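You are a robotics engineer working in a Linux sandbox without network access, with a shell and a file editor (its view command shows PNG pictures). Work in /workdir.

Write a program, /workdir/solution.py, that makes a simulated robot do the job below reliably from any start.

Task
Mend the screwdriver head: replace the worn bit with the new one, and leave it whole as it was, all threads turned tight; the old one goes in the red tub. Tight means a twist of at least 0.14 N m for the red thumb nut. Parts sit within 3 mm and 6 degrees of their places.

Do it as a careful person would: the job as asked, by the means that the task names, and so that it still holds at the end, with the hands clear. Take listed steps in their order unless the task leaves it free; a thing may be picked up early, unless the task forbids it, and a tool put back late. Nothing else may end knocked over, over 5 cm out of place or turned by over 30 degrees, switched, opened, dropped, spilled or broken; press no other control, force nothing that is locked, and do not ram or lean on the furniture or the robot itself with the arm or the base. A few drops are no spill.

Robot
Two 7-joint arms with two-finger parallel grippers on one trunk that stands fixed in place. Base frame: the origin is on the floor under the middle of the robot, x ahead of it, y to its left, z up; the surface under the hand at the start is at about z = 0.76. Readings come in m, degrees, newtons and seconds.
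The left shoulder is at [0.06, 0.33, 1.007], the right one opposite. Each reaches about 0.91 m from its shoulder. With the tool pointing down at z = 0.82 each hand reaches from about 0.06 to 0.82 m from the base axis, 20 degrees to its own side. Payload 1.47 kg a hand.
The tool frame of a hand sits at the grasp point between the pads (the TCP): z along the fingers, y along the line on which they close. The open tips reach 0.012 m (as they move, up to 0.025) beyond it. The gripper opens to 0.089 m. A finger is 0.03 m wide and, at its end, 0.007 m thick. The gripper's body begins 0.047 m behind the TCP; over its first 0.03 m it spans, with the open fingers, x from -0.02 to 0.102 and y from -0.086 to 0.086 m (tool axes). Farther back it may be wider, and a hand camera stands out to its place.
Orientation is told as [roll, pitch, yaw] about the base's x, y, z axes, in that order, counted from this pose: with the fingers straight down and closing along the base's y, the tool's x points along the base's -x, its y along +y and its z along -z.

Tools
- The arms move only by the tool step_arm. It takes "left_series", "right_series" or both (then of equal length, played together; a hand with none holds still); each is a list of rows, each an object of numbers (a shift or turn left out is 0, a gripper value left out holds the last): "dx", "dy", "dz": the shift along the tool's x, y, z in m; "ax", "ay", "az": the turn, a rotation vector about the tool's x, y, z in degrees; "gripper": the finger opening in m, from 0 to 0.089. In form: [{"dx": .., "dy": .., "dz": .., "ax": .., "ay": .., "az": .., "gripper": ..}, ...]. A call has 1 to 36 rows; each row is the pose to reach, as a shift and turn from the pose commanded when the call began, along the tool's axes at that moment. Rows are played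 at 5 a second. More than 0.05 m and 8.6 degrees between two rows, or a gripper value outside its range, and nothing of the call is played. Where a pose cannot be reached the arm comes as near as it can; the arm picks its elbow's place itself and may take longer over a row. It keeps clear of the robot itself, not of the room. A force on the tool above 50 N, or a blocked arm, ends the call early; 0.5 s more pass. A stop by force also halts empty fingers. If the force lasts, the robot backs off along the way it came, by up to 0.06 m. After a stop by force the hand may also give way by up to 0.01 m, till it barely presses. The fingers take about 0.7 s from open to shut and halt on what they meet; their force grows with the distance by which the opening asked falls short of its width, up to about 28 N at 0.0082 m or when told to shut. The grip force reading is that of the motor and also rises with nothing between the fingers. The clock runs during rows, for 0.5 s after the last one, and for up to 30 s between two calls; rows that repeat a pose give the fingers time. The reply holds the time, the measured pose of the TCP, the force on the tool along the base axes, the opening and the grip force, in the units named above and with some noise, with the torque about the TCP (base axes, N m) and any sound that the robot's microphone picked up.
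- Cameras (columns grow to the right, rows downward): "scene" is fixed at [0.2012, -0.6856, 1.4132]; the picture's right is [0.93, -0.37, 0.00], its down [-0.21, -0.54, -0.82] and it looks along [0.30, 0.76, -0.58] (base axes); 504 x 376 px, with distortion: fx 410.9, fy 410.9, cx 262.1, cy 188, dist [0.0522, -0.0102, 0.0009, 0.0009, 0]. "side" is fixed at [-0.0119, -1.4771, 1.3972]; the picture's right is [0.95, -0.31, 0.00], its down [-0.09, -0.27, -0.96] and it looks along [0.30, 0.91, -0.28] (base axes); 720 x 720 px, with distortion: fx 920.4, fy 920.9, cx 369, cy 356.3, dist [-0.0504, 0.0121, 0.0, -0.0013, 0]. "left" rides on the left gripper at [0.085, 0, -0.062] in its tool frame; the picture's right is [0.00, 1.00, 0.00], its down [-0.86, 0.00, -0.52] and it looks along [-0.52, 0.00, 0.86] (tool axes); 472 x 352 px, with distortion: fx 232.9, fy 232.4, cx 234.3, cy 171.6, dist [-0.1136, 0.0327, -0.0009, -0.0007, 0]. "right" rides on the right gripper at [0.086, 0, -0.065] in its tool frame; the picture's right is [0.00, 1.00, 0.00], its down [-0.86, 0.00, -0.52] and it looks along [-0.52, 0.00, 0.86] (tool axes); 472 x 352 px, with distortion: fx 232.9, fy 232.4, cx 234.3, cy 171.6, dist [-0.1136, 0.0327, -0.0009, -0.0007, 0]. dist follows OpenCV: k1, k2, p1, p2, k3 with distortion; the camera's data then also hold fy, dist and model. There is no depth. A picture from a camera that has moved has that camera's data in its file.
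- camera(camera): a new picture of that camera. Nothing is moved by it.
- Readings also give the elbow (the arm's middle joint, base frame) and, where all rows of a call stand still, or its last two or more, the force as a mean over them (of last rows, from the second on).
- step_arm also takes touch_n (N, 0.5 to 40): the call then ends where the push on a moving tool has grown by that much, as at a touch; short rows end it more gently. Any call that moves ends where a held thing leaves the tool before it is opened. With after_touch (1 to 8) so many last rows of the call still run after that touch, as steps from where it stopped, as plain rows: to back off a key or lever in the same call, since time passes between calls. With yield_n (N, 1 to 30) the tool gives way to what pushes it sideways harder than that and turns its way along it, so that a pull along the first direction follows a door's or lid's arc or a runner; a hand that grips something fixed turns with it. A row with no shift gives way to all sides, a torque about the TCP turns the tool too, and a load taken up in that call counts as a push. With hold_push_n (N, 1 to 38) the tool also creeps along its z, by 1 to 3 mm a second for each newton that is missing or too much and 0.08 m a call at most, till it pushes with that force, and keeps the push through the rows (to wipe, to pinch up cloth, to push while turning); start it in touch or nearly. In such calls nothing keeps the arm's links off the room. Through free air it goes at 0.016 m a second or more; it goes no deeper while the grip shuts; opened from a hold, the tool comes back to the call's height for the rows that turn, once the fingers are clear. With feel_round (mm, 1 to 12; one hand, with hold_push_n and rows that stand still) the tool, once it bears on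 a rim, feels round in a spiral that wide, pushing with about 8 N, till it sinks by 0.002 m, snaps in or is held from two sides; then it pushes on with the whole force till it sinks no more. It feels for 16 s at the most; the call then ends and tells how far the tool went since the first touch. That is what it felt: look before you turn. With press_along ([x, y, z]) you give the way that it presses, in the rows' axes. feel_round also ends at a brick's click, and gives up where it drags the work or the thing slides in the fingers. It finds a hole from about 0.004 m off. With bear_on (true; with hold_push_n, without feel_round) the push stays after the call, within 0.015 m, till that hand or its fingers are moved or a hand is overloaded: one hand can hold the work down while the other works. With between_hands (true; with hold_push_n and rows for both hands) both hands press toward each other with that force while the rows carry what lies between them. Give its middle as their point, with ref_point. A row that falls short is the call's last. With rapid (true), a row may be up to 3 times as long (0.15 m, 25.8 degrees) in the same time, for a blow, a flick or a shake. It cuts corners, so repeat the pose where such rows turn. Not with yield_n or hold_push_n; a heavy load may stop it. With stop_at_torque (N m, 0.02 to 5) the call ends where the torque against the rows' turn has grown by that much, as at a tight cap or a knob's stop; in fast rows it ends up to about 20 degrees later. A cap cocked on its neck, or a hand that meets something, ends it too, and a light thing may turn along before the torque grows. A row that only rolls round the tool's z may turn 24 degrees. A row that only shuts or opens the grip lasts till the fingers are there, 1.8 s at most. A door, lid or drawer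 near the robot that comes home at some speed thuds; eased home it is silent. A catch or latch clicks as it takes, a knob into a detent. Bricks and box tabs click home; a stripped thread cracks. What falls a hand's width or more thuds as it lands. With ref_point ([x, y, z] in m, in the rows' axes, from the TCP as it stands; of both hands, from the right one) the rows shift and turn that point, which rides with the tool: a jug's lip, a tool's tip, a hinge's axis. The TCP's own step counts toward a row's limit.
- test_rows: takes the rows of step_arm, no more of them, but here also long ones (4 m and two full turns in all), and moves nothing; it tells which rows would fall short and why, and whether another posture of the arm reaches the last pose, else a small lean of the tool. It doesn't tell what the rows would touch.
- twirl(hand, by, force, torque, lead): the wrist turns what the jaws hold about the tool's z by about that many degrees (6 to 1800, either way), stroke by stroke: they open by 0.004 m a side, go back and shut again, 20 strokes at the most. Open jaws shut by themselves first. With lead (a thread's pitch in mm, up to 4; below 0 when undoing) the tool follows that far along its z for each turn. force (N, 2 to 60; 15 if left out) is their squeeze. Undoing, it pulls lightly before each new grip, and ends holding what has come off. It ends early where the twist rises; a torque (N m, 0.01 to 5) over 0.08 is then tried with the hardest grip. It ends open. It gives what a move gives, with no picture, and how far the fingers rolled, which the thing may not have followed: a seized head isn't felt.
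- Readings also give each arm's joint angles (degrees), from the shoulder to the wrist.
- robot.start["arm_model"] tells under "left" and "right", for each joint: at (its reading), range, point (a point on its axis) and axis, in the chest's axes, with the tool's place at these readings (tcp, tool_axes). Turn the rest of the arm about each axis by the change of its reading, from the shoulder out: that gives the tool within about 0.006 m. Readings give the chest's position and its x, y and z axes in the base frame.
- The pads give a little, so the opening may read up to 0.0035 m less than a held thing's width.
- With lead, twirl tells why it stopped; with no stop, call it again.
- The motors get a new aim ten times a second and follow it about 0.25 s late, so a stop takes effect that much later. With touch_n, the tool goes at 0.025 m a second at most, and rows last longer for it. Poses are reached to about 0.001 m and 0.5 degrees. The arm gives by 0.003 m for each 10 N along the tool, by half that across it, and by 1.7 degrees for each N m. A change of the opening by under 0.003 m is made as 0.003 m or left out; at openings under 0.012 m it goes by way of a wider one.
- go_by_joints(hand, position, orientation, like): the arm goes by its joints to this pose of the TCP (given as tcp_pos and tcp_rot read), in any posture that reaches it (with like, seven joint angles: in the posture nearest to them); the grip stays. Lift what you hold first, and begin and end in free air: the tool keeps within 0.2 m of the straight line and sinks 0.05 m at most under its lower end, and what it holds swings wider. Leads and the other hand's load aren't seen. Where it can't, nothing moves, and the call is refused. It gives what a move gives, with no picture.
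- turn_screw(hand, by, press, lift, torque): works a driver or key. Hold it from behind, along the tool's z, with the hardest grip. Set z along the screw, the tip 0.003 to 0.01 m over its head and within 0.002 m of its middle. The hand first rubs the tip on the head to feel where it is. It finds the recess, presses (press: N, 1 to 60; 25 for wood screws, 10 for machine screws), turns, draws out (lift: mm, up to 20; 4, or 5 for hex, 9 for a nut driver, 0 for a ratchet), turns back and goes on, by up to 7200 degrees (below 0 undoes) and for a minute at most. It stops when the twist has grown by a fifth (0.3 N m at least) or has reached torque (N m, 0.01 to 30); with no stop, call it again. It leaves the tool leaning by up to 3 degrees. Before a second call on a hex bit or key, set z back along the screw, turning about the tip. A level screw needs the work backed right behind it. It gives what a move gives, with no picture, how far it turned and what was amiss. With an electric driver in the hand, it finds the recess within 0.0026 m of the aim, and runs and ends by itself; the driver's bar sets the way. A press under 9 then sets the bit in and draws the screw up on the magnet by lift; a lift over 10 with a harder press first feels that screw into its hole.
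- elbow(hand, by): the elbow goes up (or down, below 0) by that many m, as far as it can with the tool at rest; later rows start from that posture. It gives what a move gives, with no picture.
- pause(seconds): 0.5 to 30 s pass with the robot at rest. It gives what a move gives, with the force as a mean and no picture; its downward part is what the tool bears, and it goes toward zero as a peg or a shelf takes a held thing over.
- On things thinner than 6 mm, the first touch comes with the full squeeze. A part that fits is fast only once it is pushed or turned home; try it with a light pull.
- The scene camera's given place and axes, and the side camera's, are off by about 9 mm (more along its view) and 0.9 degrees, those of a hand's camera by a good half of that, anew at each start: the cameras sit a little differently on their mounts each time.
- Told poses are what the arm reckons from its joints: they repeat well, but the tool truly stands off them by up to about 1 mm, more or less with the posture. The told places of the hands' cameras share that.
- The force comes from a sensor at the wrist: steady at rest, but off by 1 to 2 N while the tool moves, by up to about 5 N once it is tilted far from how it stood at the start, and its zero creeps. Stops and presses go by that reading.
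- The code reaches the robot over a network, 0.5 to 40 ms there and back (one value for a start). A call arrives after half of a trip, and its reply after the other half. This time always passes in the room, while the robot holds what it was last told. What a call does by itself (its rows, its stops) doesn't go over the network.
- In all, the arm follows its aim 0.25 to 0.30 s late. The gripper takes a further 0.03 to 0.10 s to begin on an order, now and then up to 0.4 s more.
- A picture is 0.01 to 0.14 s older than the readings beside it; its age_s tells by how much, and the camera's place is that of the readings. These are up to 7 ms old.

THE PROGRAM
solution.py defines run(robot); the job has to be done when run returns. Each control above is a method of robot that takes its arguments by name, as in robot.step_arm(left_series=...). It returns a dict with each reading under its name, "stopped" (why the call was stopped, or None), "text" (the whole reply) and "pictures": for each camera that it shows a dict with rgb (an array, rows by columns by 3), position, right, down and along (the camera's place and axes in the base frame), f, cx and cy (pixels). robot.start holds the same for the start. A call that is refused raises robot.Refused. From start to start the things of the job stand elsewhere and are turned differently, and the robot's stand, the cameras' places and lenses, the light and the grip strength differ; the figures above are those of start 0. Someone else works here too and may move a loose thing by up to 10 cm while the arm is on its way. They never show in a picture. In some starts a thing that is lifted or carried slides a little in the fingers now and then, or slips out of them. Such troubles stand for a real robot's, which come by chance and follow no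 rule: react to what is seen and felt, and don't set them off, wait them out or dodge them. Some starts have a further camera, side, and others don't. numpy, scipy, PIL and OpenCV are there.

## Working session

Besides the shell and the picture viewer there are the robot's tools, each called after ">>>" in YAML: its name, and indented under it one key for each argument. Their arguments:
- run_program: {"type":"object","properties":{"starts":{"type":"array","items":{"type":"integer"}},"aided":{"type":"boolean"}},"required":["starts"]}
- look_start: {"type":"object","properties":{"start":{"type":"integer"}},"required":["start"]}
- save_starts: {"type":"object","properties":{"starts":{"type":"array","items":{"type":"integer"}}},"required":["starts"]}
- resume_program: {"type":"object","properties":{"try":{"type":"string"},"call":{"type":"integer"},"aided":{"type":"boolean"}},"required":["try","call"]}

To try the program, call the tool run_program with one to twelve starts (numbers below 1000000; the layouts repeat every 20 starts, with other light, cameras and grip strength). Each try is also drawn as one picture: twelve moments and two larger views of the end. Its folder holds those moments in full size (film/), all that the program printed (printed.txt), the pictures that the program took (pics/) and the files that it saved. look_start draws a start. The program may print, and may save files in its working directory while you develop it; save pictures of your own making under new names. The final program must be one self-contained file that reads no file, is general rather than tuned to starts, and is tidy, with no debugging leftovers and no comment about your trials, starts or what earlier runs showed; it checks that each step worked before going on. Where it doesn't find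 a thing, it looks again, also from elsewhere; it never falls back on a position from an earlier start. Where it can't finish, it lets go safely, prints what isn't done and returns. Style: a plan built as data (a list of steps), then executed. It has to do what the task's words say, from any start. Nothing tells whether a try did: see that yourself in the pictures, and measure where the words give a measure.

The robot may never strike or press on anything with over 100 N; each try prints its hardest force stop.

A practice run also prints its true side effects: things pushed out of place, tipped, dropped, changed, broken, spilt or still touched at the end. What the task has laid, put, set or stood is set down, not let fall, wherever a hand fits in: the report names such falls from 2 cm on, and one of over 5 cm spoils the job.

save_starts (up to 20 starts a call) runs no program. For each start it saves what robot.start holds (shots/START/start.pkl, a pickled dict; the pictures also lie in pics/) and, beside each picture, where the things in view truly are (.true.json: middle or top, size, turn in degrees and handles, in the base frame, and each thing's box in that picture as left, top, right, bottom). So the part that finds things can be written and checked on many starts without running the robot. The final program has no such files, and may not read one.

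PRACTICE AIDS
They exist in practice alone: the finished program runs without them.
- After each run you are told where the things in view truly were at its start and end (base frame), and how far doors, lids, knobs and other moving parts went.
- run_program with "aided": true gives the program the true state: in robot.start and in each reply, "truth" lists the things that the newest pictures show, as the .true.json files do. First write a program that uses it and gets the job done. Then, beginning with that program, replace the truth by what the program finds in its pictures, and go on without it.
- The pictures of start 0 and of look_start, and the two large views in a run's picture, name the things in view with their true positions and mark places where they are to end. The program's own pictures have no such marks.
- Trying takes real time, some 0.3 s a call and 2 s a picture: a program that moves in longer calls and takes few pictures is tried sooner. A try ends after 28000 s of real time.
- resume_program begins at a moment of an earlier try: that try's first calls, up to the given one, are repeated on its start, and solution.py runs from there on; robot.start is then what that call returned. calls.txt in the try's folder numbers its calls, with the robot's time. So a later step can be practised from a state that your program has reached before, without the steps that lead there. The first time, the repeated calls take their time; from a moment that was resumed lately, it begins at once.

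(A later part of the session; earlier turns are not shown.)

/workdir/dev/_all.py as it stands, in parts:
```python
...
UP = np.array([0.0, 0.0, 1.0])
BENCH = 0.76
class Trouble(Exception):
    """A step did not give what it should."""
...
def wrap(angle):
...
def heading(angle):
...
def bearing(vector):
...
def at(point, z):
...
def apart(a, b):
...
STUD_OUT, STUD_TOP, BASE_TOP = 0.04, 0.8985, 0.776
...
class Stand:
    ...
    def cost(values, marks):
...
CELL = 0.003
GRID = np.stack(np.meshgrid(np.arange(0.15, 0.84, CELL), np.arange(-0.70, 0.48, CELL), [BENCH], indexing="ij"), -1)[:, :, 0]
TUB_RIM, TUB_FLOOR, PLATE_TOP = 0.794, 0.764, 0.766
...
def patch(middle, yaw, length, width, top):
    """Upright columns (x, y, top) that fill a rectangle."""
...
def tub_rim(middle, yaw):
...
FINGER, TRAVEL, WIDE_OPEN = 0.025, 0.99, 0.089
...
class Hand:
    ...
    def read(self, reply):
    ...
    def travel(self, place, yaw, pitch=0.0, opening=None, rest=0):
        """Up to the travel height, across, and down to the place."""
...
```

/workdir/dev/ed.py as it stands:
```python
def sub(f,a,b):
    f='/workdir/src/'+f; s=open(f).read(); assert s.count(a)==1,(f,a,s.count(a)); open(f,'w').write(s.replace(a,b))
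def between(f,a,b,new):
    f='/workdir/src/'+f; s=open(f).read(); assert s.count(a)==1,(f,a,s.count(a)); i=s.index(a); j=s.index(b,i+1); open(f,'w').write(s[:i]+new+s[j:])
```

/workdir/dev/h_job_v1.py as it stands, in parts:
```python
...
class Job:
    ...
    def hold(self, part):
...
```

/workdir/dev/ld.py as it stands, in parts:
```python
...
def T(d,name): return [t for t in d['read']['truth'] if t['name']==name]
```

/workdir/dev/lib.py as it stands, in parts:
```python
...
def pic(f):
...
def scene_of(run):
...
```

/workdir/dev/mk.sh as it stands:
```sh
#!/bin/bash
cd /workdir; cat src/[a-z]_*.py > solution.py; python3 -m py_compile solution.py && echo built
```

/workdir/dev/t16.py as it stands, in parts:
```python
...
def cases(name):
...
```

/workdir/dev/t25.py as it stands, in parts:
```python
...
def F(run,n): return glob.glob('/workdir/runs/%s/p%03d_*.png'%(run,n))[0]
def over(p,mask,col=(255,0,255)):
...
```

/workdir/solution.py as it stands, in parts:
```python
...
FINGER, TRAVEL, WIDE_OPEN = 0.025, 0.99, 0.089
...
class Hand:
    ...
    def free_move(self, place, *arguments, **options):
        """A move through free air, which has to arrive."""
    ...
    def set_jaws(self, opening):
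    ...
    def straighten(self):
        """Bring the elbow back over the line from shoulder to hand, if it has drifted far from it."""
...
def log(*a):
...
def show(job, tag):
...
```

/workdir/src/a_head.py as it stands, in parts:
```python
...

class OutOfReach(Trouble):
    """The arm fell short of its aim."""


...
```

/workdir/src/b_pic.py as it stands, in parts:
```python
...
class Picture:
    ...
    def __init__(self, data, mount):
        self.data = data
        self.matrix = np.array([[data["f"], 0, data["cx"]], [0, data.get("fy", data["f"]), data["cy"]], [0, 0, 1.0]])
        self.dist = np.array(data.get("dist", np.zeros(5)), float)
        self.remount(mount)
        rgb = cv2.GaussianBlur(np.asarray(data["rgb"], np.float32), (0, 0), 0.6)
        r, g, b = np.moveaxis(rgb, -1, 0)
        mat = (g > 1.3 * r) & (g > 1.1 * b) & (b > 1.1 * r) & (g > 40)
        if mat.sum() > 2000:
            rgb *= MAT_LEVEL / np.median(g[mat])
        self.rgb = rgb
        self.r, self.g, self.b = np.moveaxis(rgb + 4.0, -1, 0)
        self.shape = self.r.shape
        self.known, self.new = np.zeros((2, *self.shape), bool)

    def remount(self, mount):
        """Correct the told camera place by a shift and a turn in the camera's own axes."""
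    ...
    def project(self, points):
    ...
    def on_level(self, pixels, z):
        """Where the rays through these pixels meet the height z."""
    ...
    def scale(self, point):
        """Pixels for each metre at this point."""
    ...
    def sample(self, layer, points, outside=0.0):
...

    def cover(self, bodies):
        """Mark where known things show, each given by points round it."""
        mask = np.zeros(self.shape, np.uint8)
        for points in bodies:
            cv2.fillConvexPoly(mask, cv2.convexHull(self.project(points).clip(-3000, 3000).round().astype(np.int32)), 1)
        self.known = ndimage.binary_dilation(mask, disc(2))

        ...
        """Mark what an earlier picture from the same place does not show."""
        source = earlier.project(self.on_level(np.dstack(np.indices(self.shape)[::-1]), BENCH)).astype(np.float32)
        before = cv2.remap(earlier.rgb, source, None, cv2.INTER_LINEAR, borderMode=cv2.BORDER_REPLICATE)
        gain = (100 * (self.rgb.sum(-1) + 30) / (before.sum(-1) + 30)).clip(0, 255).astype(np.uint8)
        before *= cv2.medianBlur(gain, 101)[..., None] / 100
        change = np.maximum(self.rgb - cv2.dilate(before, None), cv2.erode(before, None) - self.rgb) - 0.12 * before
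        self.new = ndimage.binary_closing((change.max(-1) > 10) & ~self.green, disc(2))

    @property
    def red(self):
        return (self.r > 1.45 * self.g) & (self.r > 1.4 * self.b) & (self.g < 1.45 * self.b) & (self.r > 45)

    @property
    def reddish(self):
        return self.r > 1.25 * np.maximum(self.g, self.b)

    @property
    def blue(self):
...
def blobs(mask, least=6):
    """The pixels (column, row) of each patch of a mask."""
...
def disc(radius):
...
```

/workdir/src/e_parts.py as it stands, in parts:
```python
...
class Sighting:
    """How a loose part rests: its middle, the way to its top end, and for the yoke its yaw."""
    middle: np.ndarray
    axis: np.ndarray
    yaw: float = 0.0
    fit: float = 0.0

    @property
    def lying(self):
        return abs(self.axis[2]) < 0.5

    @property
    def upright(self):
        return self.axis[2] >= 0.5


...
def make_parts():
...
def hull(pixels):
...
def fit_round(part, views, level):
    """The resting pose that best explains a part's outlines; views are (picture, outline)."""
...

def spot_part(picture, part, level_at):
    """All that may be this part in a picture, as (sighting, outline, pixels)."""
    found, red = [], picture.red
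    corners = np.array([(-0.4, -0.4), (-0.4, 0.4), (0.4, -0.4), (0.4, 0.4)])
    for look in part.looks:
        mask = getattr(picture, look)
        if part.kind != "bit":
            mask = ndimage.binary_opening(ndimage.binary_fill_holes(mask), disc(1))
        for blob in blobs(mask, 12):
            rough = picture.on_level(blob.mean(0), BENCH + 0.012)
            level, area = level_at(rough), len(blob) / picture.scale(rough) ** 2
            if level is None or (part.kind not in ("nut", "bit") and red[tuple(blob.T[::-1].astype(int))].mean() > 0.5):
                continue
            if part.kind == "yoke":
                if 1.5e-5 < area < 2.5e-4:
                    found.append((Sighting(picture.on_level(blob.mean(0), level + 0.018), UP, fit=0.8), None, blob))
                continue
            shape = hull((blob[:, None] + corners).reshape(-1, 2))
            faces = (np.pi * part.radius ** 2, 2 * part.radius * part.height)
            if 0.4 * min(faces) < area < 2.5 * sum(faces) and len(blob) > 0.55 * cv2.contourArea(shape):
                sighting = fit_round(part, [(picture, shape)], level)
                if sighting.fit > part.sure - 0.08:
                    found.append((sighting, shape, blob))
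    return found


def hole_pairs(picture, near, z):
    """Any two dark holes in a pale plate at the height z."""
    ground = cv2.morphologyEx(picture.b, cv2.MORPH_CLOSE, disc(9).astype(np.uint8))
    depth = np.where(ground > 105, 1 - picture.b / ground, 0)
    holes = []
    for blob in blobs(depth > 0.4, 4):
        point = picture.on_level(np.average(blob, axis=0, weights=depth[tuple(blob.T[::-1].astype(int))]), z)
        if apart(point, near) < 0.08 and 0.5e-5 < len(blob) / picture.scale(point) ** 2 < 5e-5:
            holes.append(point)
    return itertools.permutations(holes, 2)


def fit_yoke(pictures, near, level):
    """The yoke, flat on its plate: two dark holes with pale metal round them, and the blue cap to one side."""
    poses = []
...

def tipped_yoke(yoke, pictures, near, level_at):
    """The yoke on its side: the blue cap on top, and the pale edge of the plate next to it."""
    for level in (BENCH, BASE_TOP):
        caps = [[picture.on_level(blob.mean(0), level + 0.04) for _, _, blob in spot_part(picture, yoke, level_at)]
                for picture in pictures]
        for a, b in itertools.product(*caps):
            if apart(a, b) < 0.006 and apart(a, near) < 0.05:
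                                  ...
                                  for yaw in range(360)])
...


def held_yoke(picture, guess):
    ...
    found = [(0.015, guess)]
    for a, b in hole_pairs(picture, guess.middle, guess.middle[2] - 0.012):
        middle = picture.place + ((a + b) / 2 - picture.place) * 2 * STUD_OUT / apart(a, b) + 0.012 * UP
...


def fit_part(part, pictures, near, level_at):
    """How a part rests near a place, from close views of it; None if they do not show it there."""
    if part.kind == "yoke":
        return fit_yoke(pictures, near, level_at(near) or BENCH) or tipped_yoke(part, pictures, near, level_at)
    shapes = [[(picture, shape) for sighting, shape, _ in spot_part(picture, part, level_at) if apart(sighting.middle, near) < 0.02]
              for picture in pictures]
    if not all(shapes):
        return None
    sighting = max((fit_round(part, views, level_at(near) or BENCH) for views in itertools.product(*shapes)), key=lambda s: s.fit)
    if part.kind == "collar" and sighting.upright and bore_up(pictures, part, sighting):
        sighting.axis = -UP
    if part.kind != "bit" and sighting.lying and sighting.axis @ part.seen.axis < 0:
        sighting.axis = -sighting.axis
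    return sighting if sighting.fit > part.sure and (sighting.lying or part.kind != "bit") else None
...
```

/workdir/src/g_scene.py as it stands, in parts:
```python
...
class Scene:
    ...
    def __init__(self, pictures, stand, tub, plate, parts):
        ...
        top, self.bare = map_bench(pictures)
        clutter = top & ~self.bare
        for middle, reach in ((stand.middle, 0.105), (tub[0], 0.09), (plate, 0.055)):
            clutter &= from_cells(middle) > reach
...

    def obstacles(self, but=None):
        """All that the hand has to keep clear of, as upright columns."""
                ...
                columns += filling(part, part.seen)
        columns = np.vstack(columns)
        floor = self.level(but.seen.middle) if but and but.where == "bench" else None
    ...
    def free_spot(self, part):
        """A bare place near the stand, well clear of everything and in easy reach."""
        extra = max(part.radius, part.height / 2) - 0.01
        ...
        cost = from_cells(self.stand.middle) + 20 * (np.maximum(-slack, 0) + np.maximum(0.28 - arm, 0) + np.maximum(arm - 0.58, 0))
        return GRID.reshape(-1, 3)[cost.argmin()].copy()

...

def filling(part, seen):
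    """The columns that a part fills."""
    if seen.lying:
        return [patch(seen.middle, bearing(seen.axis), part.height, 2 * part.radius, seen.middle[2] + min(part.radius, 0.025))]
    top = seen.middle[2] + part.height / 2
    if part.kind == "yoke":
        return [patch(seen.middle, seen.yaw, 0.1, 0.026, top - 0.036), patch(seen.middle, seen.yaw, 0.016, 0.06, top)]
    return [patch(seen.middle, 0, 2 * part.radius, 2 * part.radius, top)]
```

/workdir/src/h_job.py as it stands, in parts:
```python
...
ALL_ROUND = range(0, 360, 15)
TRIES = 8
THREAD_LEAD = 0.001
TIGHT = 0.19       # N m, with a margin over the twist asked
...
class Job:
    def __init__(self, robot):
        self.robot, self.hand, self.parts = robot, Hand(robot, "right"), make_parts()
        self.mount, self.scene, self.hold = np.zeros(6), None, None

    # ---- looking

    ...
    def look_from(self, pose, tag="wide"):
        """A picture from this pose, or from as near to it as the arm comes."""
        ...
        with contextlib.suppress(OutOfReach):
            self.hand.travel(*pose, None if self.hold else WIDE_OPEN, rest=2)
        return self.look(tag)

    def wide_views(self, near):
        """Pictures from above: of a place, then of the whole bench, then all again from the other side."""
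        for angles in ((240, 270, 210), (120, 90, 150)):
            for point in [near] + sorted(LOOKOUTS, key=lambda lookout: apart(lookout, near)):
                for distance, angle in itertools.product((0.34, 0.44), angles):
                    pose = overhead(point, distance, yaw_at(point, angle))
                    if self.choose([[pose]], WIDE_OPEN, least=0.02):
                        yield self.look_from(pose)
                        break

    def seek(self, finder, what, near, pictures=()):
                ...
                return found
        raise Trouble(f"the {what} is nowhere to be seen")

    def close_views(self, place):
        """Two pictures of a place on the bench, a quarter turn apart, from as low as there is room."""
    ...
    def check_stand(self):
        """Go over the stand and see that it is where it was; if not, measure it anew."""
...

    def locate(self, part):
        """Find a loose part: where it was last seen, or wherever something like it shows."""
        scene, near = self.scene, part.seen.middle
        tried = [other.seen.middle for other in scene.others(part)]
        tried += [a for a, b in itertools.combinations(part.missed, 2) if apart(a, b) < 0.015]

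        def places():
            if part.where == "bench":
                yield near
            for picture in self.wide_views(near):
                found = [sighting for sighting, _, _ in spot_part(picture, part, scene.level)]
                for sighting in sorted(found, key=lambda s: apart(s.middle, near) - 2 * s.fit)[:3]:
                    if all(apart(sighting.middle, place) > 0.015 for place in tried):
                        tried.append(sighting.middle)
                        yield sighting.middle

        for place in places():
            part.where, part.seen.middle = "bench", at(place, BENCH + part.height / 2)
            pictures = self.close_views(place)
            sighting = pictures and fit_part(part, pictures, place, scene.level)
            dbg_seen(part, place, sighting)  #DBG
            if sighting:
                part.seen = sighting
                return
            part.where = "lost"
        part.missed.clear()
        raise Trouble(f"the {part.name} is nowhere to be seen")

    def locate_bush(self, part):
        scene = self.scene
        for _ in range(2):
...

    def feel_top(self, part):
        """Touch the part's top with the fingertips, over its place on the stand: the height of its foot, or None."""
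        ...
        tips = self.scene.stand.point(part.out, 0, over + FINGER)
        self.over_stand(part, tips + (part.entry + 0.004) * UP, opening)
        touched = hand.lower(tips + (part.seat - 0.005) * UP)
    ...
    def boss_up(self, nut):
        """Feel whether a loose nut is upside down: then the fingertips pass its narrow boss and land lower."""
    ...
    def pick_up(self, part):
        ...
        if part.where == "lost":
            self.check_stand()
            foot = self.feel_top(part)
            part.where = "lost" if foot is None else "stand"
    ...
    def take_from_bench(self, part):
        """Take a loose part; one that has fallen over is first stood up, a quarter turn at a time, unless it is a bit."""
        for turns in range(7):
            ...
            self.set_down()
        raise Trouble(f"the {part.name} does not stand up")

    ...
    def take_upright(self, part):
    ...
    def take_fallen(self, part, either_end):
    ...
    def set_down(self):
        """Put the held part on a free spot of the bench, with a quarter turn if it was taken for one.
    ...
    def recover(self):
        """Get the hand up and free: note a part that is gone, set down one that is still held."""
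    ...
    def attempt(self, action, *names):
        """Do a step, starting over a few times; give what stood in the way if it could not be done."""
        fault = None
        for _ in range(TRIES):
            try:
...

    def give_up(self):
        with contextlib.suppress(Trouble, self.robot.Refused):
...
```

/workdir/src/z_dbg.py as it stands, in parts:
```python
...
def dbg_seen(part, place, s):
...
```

```bash
cd /workdir/dev && python3 - <<'E'
from ed import *
sub('b_pic.py','self.known, self.new = np.zeros((2, *self.shape), bool)','self.ignored = np.zeros(self.shape, bool)')
between('b_pic.py','    def cover(self, bodies):','    @property\n    def red(self):','''    def ignore(self, bodies):
        """Leave known things out of the search for a part; each is given by points round it."""
        mask = np.zeros(self.shape, np.uint8)
        for points in bodies:
            cv2.fillConvexPoly(mask, cv2.convexHull(self.project(points).clip(-3000, 3000).round().astype(np.int32)), 1)
        self.ignored |= ndimage.binary_dilation(mask, disc(2))
        return self

    def ignore_unchanged(self, earlier):
        """Leave out all that an earlier picture from the same place shows as well."""
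        source = earlier.project(self.on_level(np.dstack(np.indices(self.shape)[::-1]), BENCH)).astype(np.float32)
        before = cv2.remap(earlier.rgb, source, None, cv2.INTER_LINEAR, borderMode=cv2.BORDER_REPLICATE)
        gain = (100 * (self.rgb.sum(-1) + 30) / (before.sum(-1) + 30)).clip(0, 255).astype(np.uint8)
        before *= cv2.medianBlur(gain, 101)[..., None] / 100
        change = np.maximum(self.rgb - cv2.dilate(before, None), cv2.erode(before, None) - self.rgb) - 0.12 * before
        self.ignored |= ~ndimage.binary_closing((change.max(-1) > 10) & ~self.green, disc(2))
        return self

''')
sub('e_parts.py','''    fit: float = 0.0

''','''    fit: float = 0.0
    rough: bool = False  # good enough to get it out of there, not to work with

''')
between('e_parts.py','def spot_part(','def tipped_yoke(','''def spot_part(picture, part, level_at):
    """All that may be this part in a picture, as (sighting, outline)."""
    found = []
    corners = np.array([(-0.4, -0.4), (-0.4, 0.4), (0.4, -0.4), (0.4, 0.4)])
    for look in part.looks:
        mask = getattr(picture, look) & ~picture.ignored
        if part.kind not in ("nut", "bit"):
            mask &= ~picture.red
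        if part.kind != "bit":
            mask = ndimage.binary_opening(ndimage.binary_fill_holes(mask), disc(1))
        for blob in blobs(mask, 12):
            place = picture.on_level(blob.mean(0), BENCH + 0.012)
            level, area = level_at(place), len(blob) / picture.scale(place) ** 2
            if level is None:
                continue
            if part.kind == "yoke":
                if 1.5e-5 < area < 2.5e-4:
                    found.append((Sighting(picture.on_level(blob.mean(0), level + 0.018), UP), None))
                continue
            shape = hull((blob[:, None] + corners).reshape(-1, 2))
            faces = (np.pi * part.radius ** 2, 2 * part.radius * part.height)
            if 0.4 * min(faces) < area < 2.5 * sum(faces) and len(blob) > 0.55 * cv2.contourArea(shape):
                sighting = fit_round(part, [(picture, shape)], level)
                if sighting.fit > part.sure - 0.08:
                    found.append((sighting, shape))
    return found


def dark_holes(picture, near, z):
    """The dark holes in a pale plate at the height z."""
    ground = cv2.morphologyEx(picture.b, cv2.MORPH_CLOSE, disc(9).astype(np.uint8))
    depth = np.where(ground > 105, 1 - picture.b / ground, 0)
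    holes = []
    for blob in blobs(depth > 0.4, 4):
        point = picture.on_level(np.average(blob, axis=0, weights=depth[tuple(blob.T[::-1].astype(int))]), z)
        if apart(point, near) < 0.08 and 0.5e-5 < len(blob) / picture.scale(point) ** 2 < 5e-5:
            holes.append(point)
    return holes


def meetings(pictures, points):
    """Where lines of sight meet, through some points of one picture and some of another."""
    first, second = (picture.place for picture in pictures)
    for a, b in itertools.product(*points):
        s, t = np.linalg.lstsq(np.c_[a - first, second - b], second - first, rcond=None)[0]
        a, b = first + s * (a - first), second + t * (b - second)
        if np.linalg.norm(a - b) < 0.003:
            yield (a + b) / 2


def fit_yoke(pictures, near, level):
    """The yoke with its nose up: two dark holes with pale metal round them, and the blue cap to one side."""
    holes = meetings(pictures, [dark_holes(picture, near, level + 0.012) for picture in pictures])
    for a, b in itertools.permutations(holes, 2):
        middle, yaw = (a + b) / 2, bearing(a - b)
        cap = middle + 0.006 * UP + np.linspace(0.021, 0.031, 6)[:, None] * heading(yaw - 90)
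        plate = [middle + share * (a - b) + side * heading(yaw + 90) for share in (-0.57, -0.41, 0.41, 0.57) for side in (-0.008, 0.008)]
        if (abs(np.linalg.norm(a - b) - 2 * STUD_OUT) < 0.003 and any(p.sample(p.blue, cap).max() > 0.5 for p in pictures)
                and all(p.sample(p.pale, plate).mean() > 0.8 for p in pictures)):
            flat = max(abs(hole[2] - level - 0.012) for hole in (a, b)) < 0.005
            return Sighting(at(middle, level + 0.024 if flat else middle[2] + 0.012), UP, yaw, rough=not flat)
    return None


''')
sub('e_parts.py','''caps = [[picture.on_level(blob.mean(0), level + 0.04) for _, _, blob in spot_part(picture, yoke, level_at)]''','''caps = [[picture.on_level(picture.project(cap.middle), level + 0.04) for cap, _ in spot_part(picture, yoke, level_at)]''')
sub('e_parts.py','for a, b in hole_pairs(picture, guess.middle, guess.middle[2] - 0.012):','for a, b in itertools.permutations(dark_holes(picture, guess.middle, guess.middle[2] - 0.012), 2):')
between('e_parts.py','def fit_part(','    if part.kind == "collar" and sighting.upright','''def fit_part(part, pictures, near, level_at):
    """How a part rests near a place, from the two views that show it best; None if they do not show it there."""
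    level = level_at(near) or BENCH
    if part.kind == "yoke":
        return fit_yoke(pictures[:2], near, level) or tipped_yoke(part, pictures[:2], near, level_at)
    found = [(sighting.fit, picture, shape) for picture in pictures for sighting, shape in spot_part(picture, part, level_at)
             if apart(sighting.middle, near) < 0.02]
    views = [view for _, *view in sorted(found, key=lambda f: -f[0])[:8]]
    sightings = [fit_round(part, (a, b), level) for a, b in itertools.combinations(views, 2) if a[0] is not b[0]]
    if not sightings:
        return None
    sighting = max(sightings, key=lambda s: s.fit)
''')
# scene
sub('g_scene.py','''        clutter = top & ~self.bare
''','''        self.inland = np.cumsum(top, axis=0) * CELL
        clutter = top & ~self.bare
''')
between('g_scene.py','    def obstacles(self','        columns = np.vstack(columns)','''    def pose(self, part, where):
        """How a part rests on the stand, in the bush or on the bench; None for anywhere else."""
        if where == "stand":
            return Sighting(self.stand.point(part.out, 0, part.seat + part.height / 2), UP, self.stand.yaw)
        if where == "bush":
            return Sighting(at(self.plate, PLATE_TOP + part.height / 2), UP)
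        return part.seen if where == "bench" else None

    def bodies(self, but):
        """Points round each of the other parts."""
        return [body for part in self.parts if part is not but for body in filling(part, self.pose(part, part.where))]

    def vacated(self, sought):
        """Points round the places where the parts were at first, and round the tub if its bit could mislead."""
        homes = [body for part in make_parts().values() for body in filling(part, self.pose(part, part.where))]
        return homes + [tub_rim(*self.tub)] * (sought.name == "new bit")

    def obstacles(self, but=None):
        """All that the hand has to keep clear of, as upright columns."""
        stand = self.stand
        columns = [self.clutter, tub_rim(*self.tub), patch(self.plate, 0, 0.02, 0.02, 0.778)] + self.bodies(but)
        columns += [patch(stand.middle, stand.yaw, *size) for size in ((0.15, 0.11, 0.779), (0.028, 0.04, 0.815), (0.1, 0.026, 0.823))]
        columns += [patch(stand.point(x, 0, 0), stand.yaw, 0.008, 0.008, STUD_TOP) for x in (-STUD_OUT, STUD_OUT)]
''')
sub('g_scene.py','''"""A bare place near the stand, well clear of everything and in easy reach."""''','''"""A bare place near the stand, in easy reach, well clear of everything and of the bench's edge."""''')
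sub('g_scene.py','''        return GRID.reshape(-1, 3)[cost.argmin()].copy()''','''        cost += np.maximum(0.18 - self.inland, 0)
        return GRID.reshape(-1, 3)[cost.argmin()].copy()''')
s=open('/workdir/src/g_scene.py').read(); s=s[:s.index('def filling(')]+'''def filling(part, seen):
    """The boxes that a part fills, each as points on its bottom and its top."""
    if seen is None:
        return []
    foot, across = seen.middle[2] - part.rest(seen.axis), 2 * part.radius
    if seen.lying:
        boxes = [(bearing(seen.axis), part.height, across, min(across, 0.04))]
    elif part.kind == "yoke":
        boxes = [(seen.yaw, 0.1, 0.026, 0.012), (seen.yaw, 0.016, 0.06, part.height)]
    else:
        boxes = [(0, across, across, part.height)]
    return [np.vstack([patch(seen.middle, *sides, z) for z in (foot, foot + height)]) for *sides, height in boxes]
'''
open('/workdir/src/g_scene.py','w').write(s)
# job
sub('h_job.py','''        self.mount, self.scene, self.hold = np.zeros(6), None, None
''','''        self.mount, self.scene, self.hold = np.zeros(6), None, None
        self.first_views = []  # (pose, picture) from before anything was touched
''')
sub('h_job.py','''            self.hand.travel(*pose, None if self.hold else WIDE_OPEN, rest=2)
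        return self.look(tag)
''','''            self.hand.travel(*pose, None if self.hold else WIDE_OPEN, rest=2)
        picture = self.look(tag)
        if self.scene is None:
            self.first_views.append((pose, picture))
        return picture

    def changes(self, part):
        """The first pictures taken anew, with only that left in them which is new and not accounted for."""
        known = self.scene.bodies(part) + self.scene.vacated(part)
        for pose, earlier in self.first_views:
            earlier.remount(self.mount)
            yield self.look_from(pose, "again").ignore_unchanged(earlier).ignore(known)
''')
between('h_job.py','    def locate(self, part):','        part.missed.clear()','''    def locate(self, part):
        """Find a loose part: where it was last seen, where the bench has changed, or wherever something like it shows."""
        scene, near, changes = self.scene, part.seen.middle, []
        known = scene.bodies(part)
        tried = [a for a, b in itertools.combinations(part.missed, 2) if apart(a, b) < 0.015]

        def places():
            if part.where == "bench":
                yield near
            changes.extend(self.changes(part))
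            for pictures in itertools.chain([changes] * 2, ([picture.ignore(known)] for picture in self.wide_views(near))):
                found = [sighting for picture in pictures for sighting, _ in spot_part(picture, part, scene.level)]
                found.sort(key=lambda s: apart(s.middle, near) - 2 * s.fit)
                untried = (s.middle for s in found if all(apart(s.middle, place) > 0.015 for place in tried))
                for place in itertools.islice(untried, 3):
                    tried.append(place)
                    yield place

        for place in places():
            part.where, part.seen.middle = "bench", at(place, BENCH + part.height / 2)
            close = [picture.ignore(known) for picture in self.close_views(place)]
            for pictures in (close, close + changes)[:1 + bool(changes)]:
                sighting = pictures and fit_part(part, pictures, place, scene.level)
                dbg_seen(part, place, sighting)  #DBG
                if sighting:
                    sighting.rough |= pictures is not close
                    part.seen = sighting
                    return
            part.where = "lost"
''')
between('h_job.py','        """Take a loose part; one that has fallen','        raise Trouble(f"the {part.name} does not stand up")','''        """Take a loose part. One that is hard to see is first moved to a free spot.

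        One that has fallen over is stood up there, a quarter turn at a time, unless it is a bit.
        """
        turned = part.kind in ("bit", "yoke")  # whether it is known which end is which
        for _ in range(8):
            self.locate(part)
            seen = part.seen
            if part.kind == "nut" and seen.upright and not seen.rough and self.boss_up(part):
                seen.axis = -UP
            if seen.upright:
                self.take_upright(part)
            else:
                self.take_fallen(part, either_end=not turned)
            if part.name == "worn bit" or not seen.rough and (seen.upright or part.kind == "bit" and self.hold.leaning):
                return
            turned |= self.hold.leaning
            self.set_down()
''')
sub('h_job.py','''    def feel_top(self, part):''','''    def feel_top(self, part, above=0.004):''')
sub('h_job.py','tips + (part.entry + 0.004) * UP, opening)','tips + (part.entry + above) * UP, opening)')
sub('h_job.py','''            self.check_stand()
            foot = self.feel_top(part)''','''            self.check_stand()
            foot = self.feel_top(part, above=0.04)''')
E
./mk.sh; cat t21.py | head -20; cat > t26.py <<'E'
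from lib import *
from t16 import cases
import collections
res=[]
for run,fs,near,tr,rest in cases('yoke'):
    ps=[pic(f) for f in fs]; s=fit_yoke(ps,at(near,0.77),BENCH)
    hz=[round((h[2]-0.772)*1000,1) for h in meetings(ps,[dark_holes(p,near,0.772) for p in ps])]
    if s is None or s.rough: print(run[-11:],fs[0][-14:-10],s,tr,rest,hz); continue
    if tr is not None: res.append([*((s.middle+0.0085*heading(s.yaw-90)-tr)[:2]*1000),wrap(s.yaw-float(rest[0])),*sorted(hz,key=abs)[:2]])
print(len(res)); print(np.percentile(res,[0,5,50,95,100],axis=0).T)
E
python3 t26.py
```

```text
built
from lib import *
from t16 import cases
for run,fs,near,tr,rest in cases('yoke'):
    ps=[pic(f) for f in fs]; part=make_parts()['yoke']
    s=fit_part(part,ps,at(near,0.77),lambda p:BASE_TOP if 'p078' in fs[0] else BENCH)
    if not s or tr is None or abs(wrap(s.yaw-float(rest[0])))>1 or abs(apart(s.middle,tr)-0.0085)>0.0015: print(run[-11:],fs[0][-14:-10],s,tr,rest)
    else: print('.',end='')
/019_start2 p038 None [0.42 0.01 0.78] ('7.0', '0') []
/019_start2 p046 None [ 0.41 -0.36  0.79] ('-110.0', '91') []
/019_start2 p077 None [ 0.41 -0.36  0.79] ('-110.0', '91') [np.float64(50.6)]
/019_start2 p088 None [ 0.41 -0.36  0.79] ('-110.0', '91') [np.float64(51.3)]
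/019_start2 p116 None [ 0.41 -0.36  0.79] ('-110.0', '91') [np.float64(51.0)]
/019_start2 p130 None [ 0.41 -0.36  0.79] ('-110.0', '91') [np.float64(51.2)]
/019_start2 p156 None [ 0.41 -0.36  0.79] ('-110.0', '91') [np.float64(50.9)]
/019_start2 p168 None [ 0.41 -0.36  0.79] ('-110.0', '91') []
/019_start2 p173 None [ 0.41 -0.36  0.79] ('-110.0', '91') [np.float64(51.4)]
/019_start2 p201 None [ 0.41 -0.36  0.79] ('-110.0', '91') [np.float64(37.5)]
023_start37 p038 None [0.39 0.13 0.78] ('-108.0', '0') []
024_start14 p078 None [0.36 0.08 0.78] ('-127.0', '0') [np.float64(60.1), np.float64(4.6), np.float64(96.3)]
72
[[-2.14 -1.06 -0.02  0.9   1.39]
 [-1.1  -0.6   0.11  0.93  1.2 ]
 [-0.72 -0.48 -0.01  0.46  0.52]
 [-1.    0.5   1.    1.55  1.7 ]
 [ 0.4   0.8   1.2   1.7   1.9 ]]
```

```bash
cd /workdir/dev && python3 mont.py /tmp/m.png 0.8 4 0 ../runs/019_start2/p03[89]*.png ../runs/023_start37/p03[89]*.png ../runs/024_start14/p07[89]*.png ../runs/019_start2/p07[78]*.png; grep -A1 "p039" ../runs/023_start37/log.txt ../runs/019_start2/log.txt| cut -c1-220; grep -A6 "p079" ../runs/024_start14/log.txt | cut -c1-200
```

```text
../runs/023_start37/log.txt:  pic p039_close
../runs/023_start37/log.txt-  seen yoke at [0.4317 0.0432] -> (array([0.4319, 0.0426, 0.784 ]), array([0., 0., 1.]), -101.9, 1.0) true [0.389, 0.131, 0.784] -108.0 0
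--
../runs/019_start2/log.txt:  pic p039_close
../runs/019_start2/log.txt-  seen yoke at [ 0.4858 -0.0371] -> (array([ 0.4857, -0.0374,  0.784 ]), array([0., 0., 1.]), 4.8, 1.0) true [0.416, 0.015, 0.784] 7.0 0
  pic p079_close
  seen yoke at [ 0.5199 -0.0881] -> (array([ 0.5328, -0.1159,  0.8   ]), array([0., 0., 1.]), -130.2, 1.0) true [0.363, 0.082, 0.784] -127.0 0
  TROUBLE there is no room to take the yoke t825 [0.52, -0.0878, 0.9598] [0.1, 0.1, -135.1] e [0.1, 0.2, -0.1] F [-0.2, 0.4, -0.1] Tz -0.02 w 0.0888
  pic p080_close
  pic p081_close
  seen yoke at [ 0.5328 -0.1159] -> None true [0.363, 0.082, 0.784] -127.0 0
  pic p082_wide
```

View /tmp/m.png

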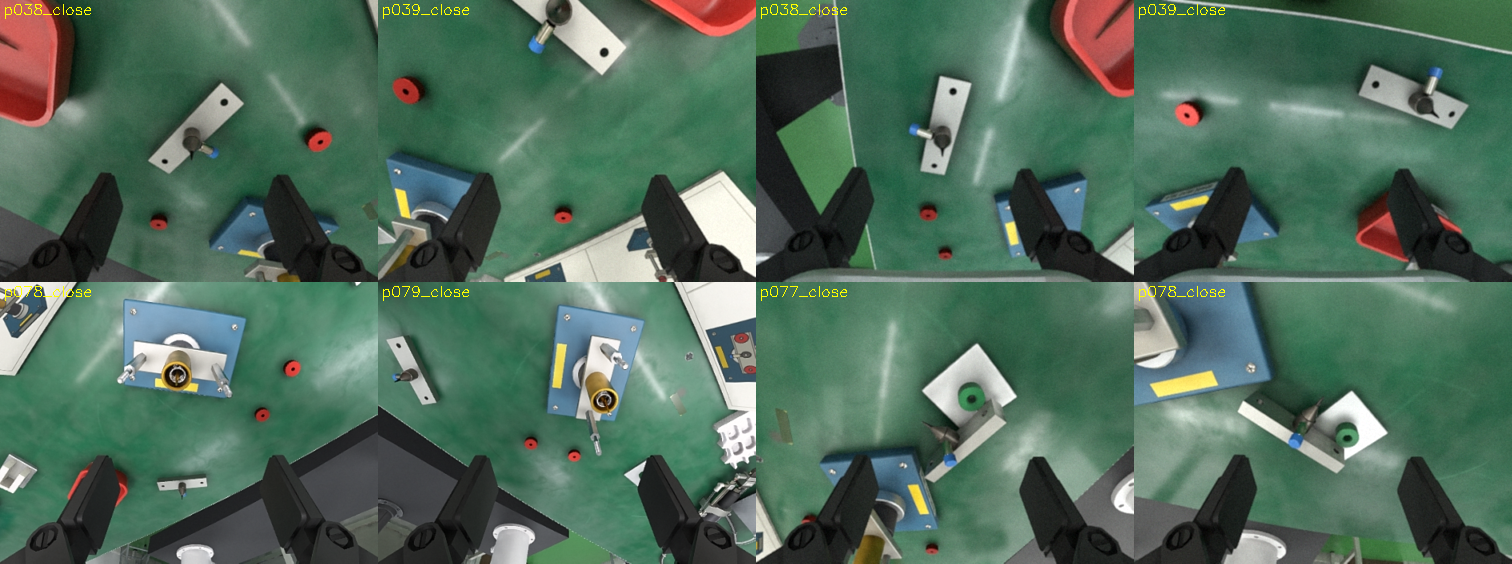

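```bash
cd /workdir/dev && python3 - <<'E'
from ed import *
sub('a_head.py','''class OutOfReach(Trouble):''','''class NotFound(Trouble):
    """A search of the whole bench gave nothing."""


class OutOfReach(Trouble):''')
sub('h_job.py','raise Trouble(f"the {what} is nowhere','raise NotFound(f"the {what} is nowhere')
sub('h_job.py','raise Trouble(f"the {part.name} is nowhere','raise NotFound(f"the {part.name} is nowhere')
between('h_job.py','        fault = None\n        for _ in range(TRIES):','    def give_up','''        faults = []
        while len(faults) < TRIES and sum(isinstance(fault, NotFound) for fault in faults) < SEARCHES:
            try:
                if faults:
                    self.recover()
                self.hand.straighten()
                getattr(self, action)(*(self.parts[name] for name in names))
                return None
            except (Trouble, self.robot.Refused) as trouble:
                faults.append(trouble)
                dbg_trouble(self, action, names, str(trouble))  #DBG
        return faults[-1]

''')
sub('h_job.py','TRIES = 8\n','TRIES, SEARCHES = 8, 3\n')
E
python3 t17.py barrel spring collar | sed -E 's/ 0\.[89][0-9]//g' | cut -c1-400
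cat > t27.py <<'E'
from lib import *
from t25 import F
run='027_start49'; sc,parts,_=scene_of('/workdir/runs/'+run)
y=parts['yoke']; y.where='bench'; y.seen=Sighting(np.array([0.457,-0.425,0.784])+0.0085*heading(-164+90),UP,-164)
sp=parts['spring']; sp.seen=Sighting(np.zeros(3),UP)
for n in (34,29,31,53,62):
    ps=[pic(F(run,n+k)).ignore(sc.bodies(sp)) for k in (0,1)]
    print(n,fit_part(sp,ps,np.array([0.505,-0.445,0.767]),sc.level),[[round(s.fit,2) for s,_ in spot_part(p,sp,sc.level) if apart(s.middle,(0.505,-0.445))<0.02] for p in ps])
E
python3 t27.py
cat > drop2.py <<'E'

# ---- practice of the recovery: each part is let fall near something, after it was taken
def run(robot):
    job = Job(robot); rs = np.random.RandomState(int(abs(job.hand.place.sum()) * 1e4) + SEED)
    real, armed = job.pick_up, [False]
    def pick_up(part):
        real(part)
        if armed[0]:
            armed[0] = False; hand, scene = job.hand, job.scene
            kind = rs.choice(["base", "base", "part", "part", "plate", "tub", "free"])
            others = scene.others(part)
            if kind == "part" and others: goal = others[rs.randint(len(others))].seen.middle + rs.uniform(0.01, 0.04) * heading(rs.uniform(0, 360))
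            elif kind == "plate": goal = at(scene.plate, 0) + rs.uniform(0.03, 0.06) * heading(rs.uniform(0, 360))
            elif kind == "tub" and part.name != "new bit": goal = at(scene.tub[0], 0) + rs.uniform(0.02, 0.1) * heading(rs.uniform(200, 340))
            elif kind == "free": goal = at(scene.stand.middle, 0) + rs.uniform(0.08, 0.14) * heading(rs.uniform(0, 360))
            else: goal = at(scene.stand.middle, 0) + rs.uniform(0.0, 0.08) * heading(rs.uniform(0, 360))
            hand.free_move(at(goal, TRAVEL)); w = hand.width; hand.load = 0; hand.set_jaws(w + 0.012)
            log("  OPENED on", part.name, kind, goal[:2]); raise Trouble("the part slipped (staged)")
    job.pick_up = pick_up
    chosen = set(rs.choice(np.arange(1, len(STEPS)), DROPS, replace=False))
    for k, step in enumerate(STEPS):
        log("==", *step, "t%.0f" % job.hand.reply["time_s"], job.hand.joints); armed[0] = k in chosen
        if k and job.parts[step[1]].where == "gone": continue
        if job.attempt(*step):
            print("FAILED", step); job.give_up()
            if job.parts[step[1]].where == "stand": return
            job.parts[step[1]].where = "gone"
def dbg_trouble(job, action, names, fault):
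    show(job, "TROUBLE " + fault)
    if "staged" not in fault: print("t%.0f" % job.hand.reply["time_s"], *names, ":", fault[:50])
TRIES, SEARCHES = 5, 1
E
./mk.sh; cat drop2.py >> ../solution.py; echo "SEED, DROPS, STEPS = 1, 5, PLAN[:9]" >> ../solution.py
```

```text
barrel ('0', 'U') 0.72(/019_start8 p043)
barrel (None, 'U')
barrel (None, 'L')
barrel ('0', None) 020_start16p115
barrel ('90', 'L')
spring ('0', 'U')
spring (None, 'L')
spring (None, 'U')
spring ('90', 'L') 0.75(021_start12 p088) 0.75(021_start12 p131) 0.75(021_start12 p157) 0.78(021_start12 p195)
spring (None, None) 021_start12p191 021_start12p266
collar ('0', 'U') 0.76(024_start19 p072) 0.77(024_start19 p067)
collar (None, 'U') 0.60(020_start13 p110) 0.76(/014_start5 p027) 0.76(/014_start5 p043) 0.76(/014_start5 p048) 0.76(/014_start5 p051) 0.76(/014_start5 p056) 0.76(/014_start5 p061) 0.78(/014_start5 p040)
collar (None, 'L') 0.78(/014_start5 p032)
collar ('90', 'L') 0.72(021_start12 p070) 0.79(021_start12 p063)
collar (None, 'I')
34 None [[0.72, 0.75], []]
29 None [[], []]
31 None [[], []]
53 None [[], [0.71]]
62 None [[], [0.7]]
built
```

```bash
cd /workdir/dev && cat >> t27.py <<'E'
from t25 import over
def crop(p,im,tr,half=0.045,size=200):
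    u,v=p.project(tr); k=size/2/(half*p.scale(np.array(tr))); return cv2.warpAffine(im,np.array([[k,0,size/2-k*u],[0,k,size/2-k*v]]),(size,size),flags=cv2.INTER_NEAREST)
a=[]
for n in (34,35,29,30,31,53):
    p=pic(F(run,n)).ignore(sc.bodies(sp)); a.append(crop(p,over(p,p.ignored),[0.505,-0.445,0.767]))
from t16 import cases
b=[]
for r,fs,near,tr,rest in cases('collar'):
    if '014_start5' in r and len(b)<6:
        for f in fs: p=pic(f); b.append(crop(p,over(p,ndimage.binary_opening(ndimage.binary_fill_holes(p.black&~p.red),disc(1))),at(near,0.77)))
cv2.imwrite('/tmp/m.png',np.vstack([np.hstack(a),np.hstack(b)]))
E
python3 t27.py >/dev/null
```

```text
(no output)
```

View /tmp/m.png

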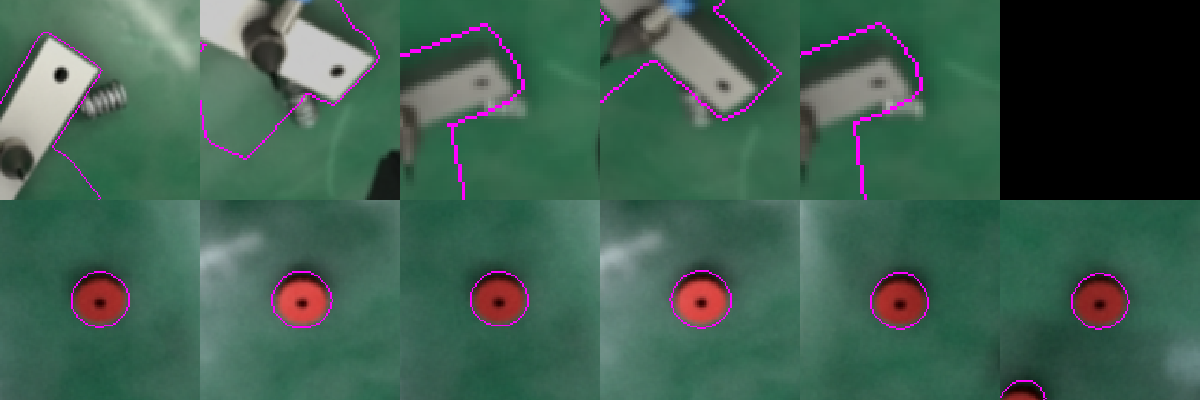

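```bash
cd /workdir/dev && python3 - <<'E'
from ed import *
between('e_parts.py','        if part.kind not in ("nut", "bit"):\n            mask &=','        for blob in blobs(mask, 12):','''        if part.kind != "bit":
            mask = ndimage.binary_fill_holes(mask)
            mask = ndimage.binary_opening(mask if part.kind == "nut" else mask & ~picture.red, disc(1))
''')
between('g_scene.py','    foot, across = seen.middle[2]','\n    return [np.vstack([patch(seen.middle','''    middle, foot, across = seen.middle, seen.middle[2] - part.rest(seen.axis), 2 * part.radius
    if seen.lying:
        boxes = [(middle, bearing(seen.axis), part.height, across, min(across, 0.04))]
    elif part.kind == "yoke":
        boxes = [(middle, seen.yaw, 0.1, 0.026, 0.012), (middle, seen.yaw, 0.016, 0.016, part.height),
                 (middle + 0.018 * heading(seen.yaw - 90), seen.yaw, 0.01, 0.026, 0.028)]
    else:
        boxes = [(middle, 0, across, across, part.height)]''')
sub('g_scene.py','[patch(seen.middle, *sides, z) for z in (foot, foot + height)]) for *sides, height in boxes]','[patch(*plan, z) for z in (foot, foot + height)]) for *plan, height in boxes]')
E
python3 t17.py barrel spring collar | sed -E 's/ 0\.[89][0-9]//g' | cut -c1-400 | grep "(0\|(/\|None)"; python3 t27.py; ./mk.sh; cat drop2.py >> ../solution.py; echo "SEED, DROPS, STEPS = 1, 5, PLAN[:9]" >> ../solution.py
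```

```text
barrel ('0', 'U') 0.72(/019_start8 p043)
barrel ('0', None) 020_start16p115
spring ('90', 'L') 0.75(021_start12 p088) 0.75(021_start12 p131) 0.75(021_start12 p157) 0.78(021_start12 p195)
spring (None, None) 021_start12p191 021_start12p266
collar ('0', 'U') 0.76(024_start19 p072) 0.77(024_start19 p067)
collar (None, None) /014_start5p027 /014_start5p032 /014_start5p040 /014_start5p043 /014_start5p048 /014_start5p051 /014_start5p056 /014_start5p061
collar (None, 'U') 0.60(020_start13 p110)
collar ('90', 'L') 0.72(021_start12 p070) 0.79(021_start12 p063)
34 None [[0.72, 0.75], []]
29 None [[], []]
31 None [[], []]
53 None [[], [0.71]]
62 None [[], [0.7]]
built
```

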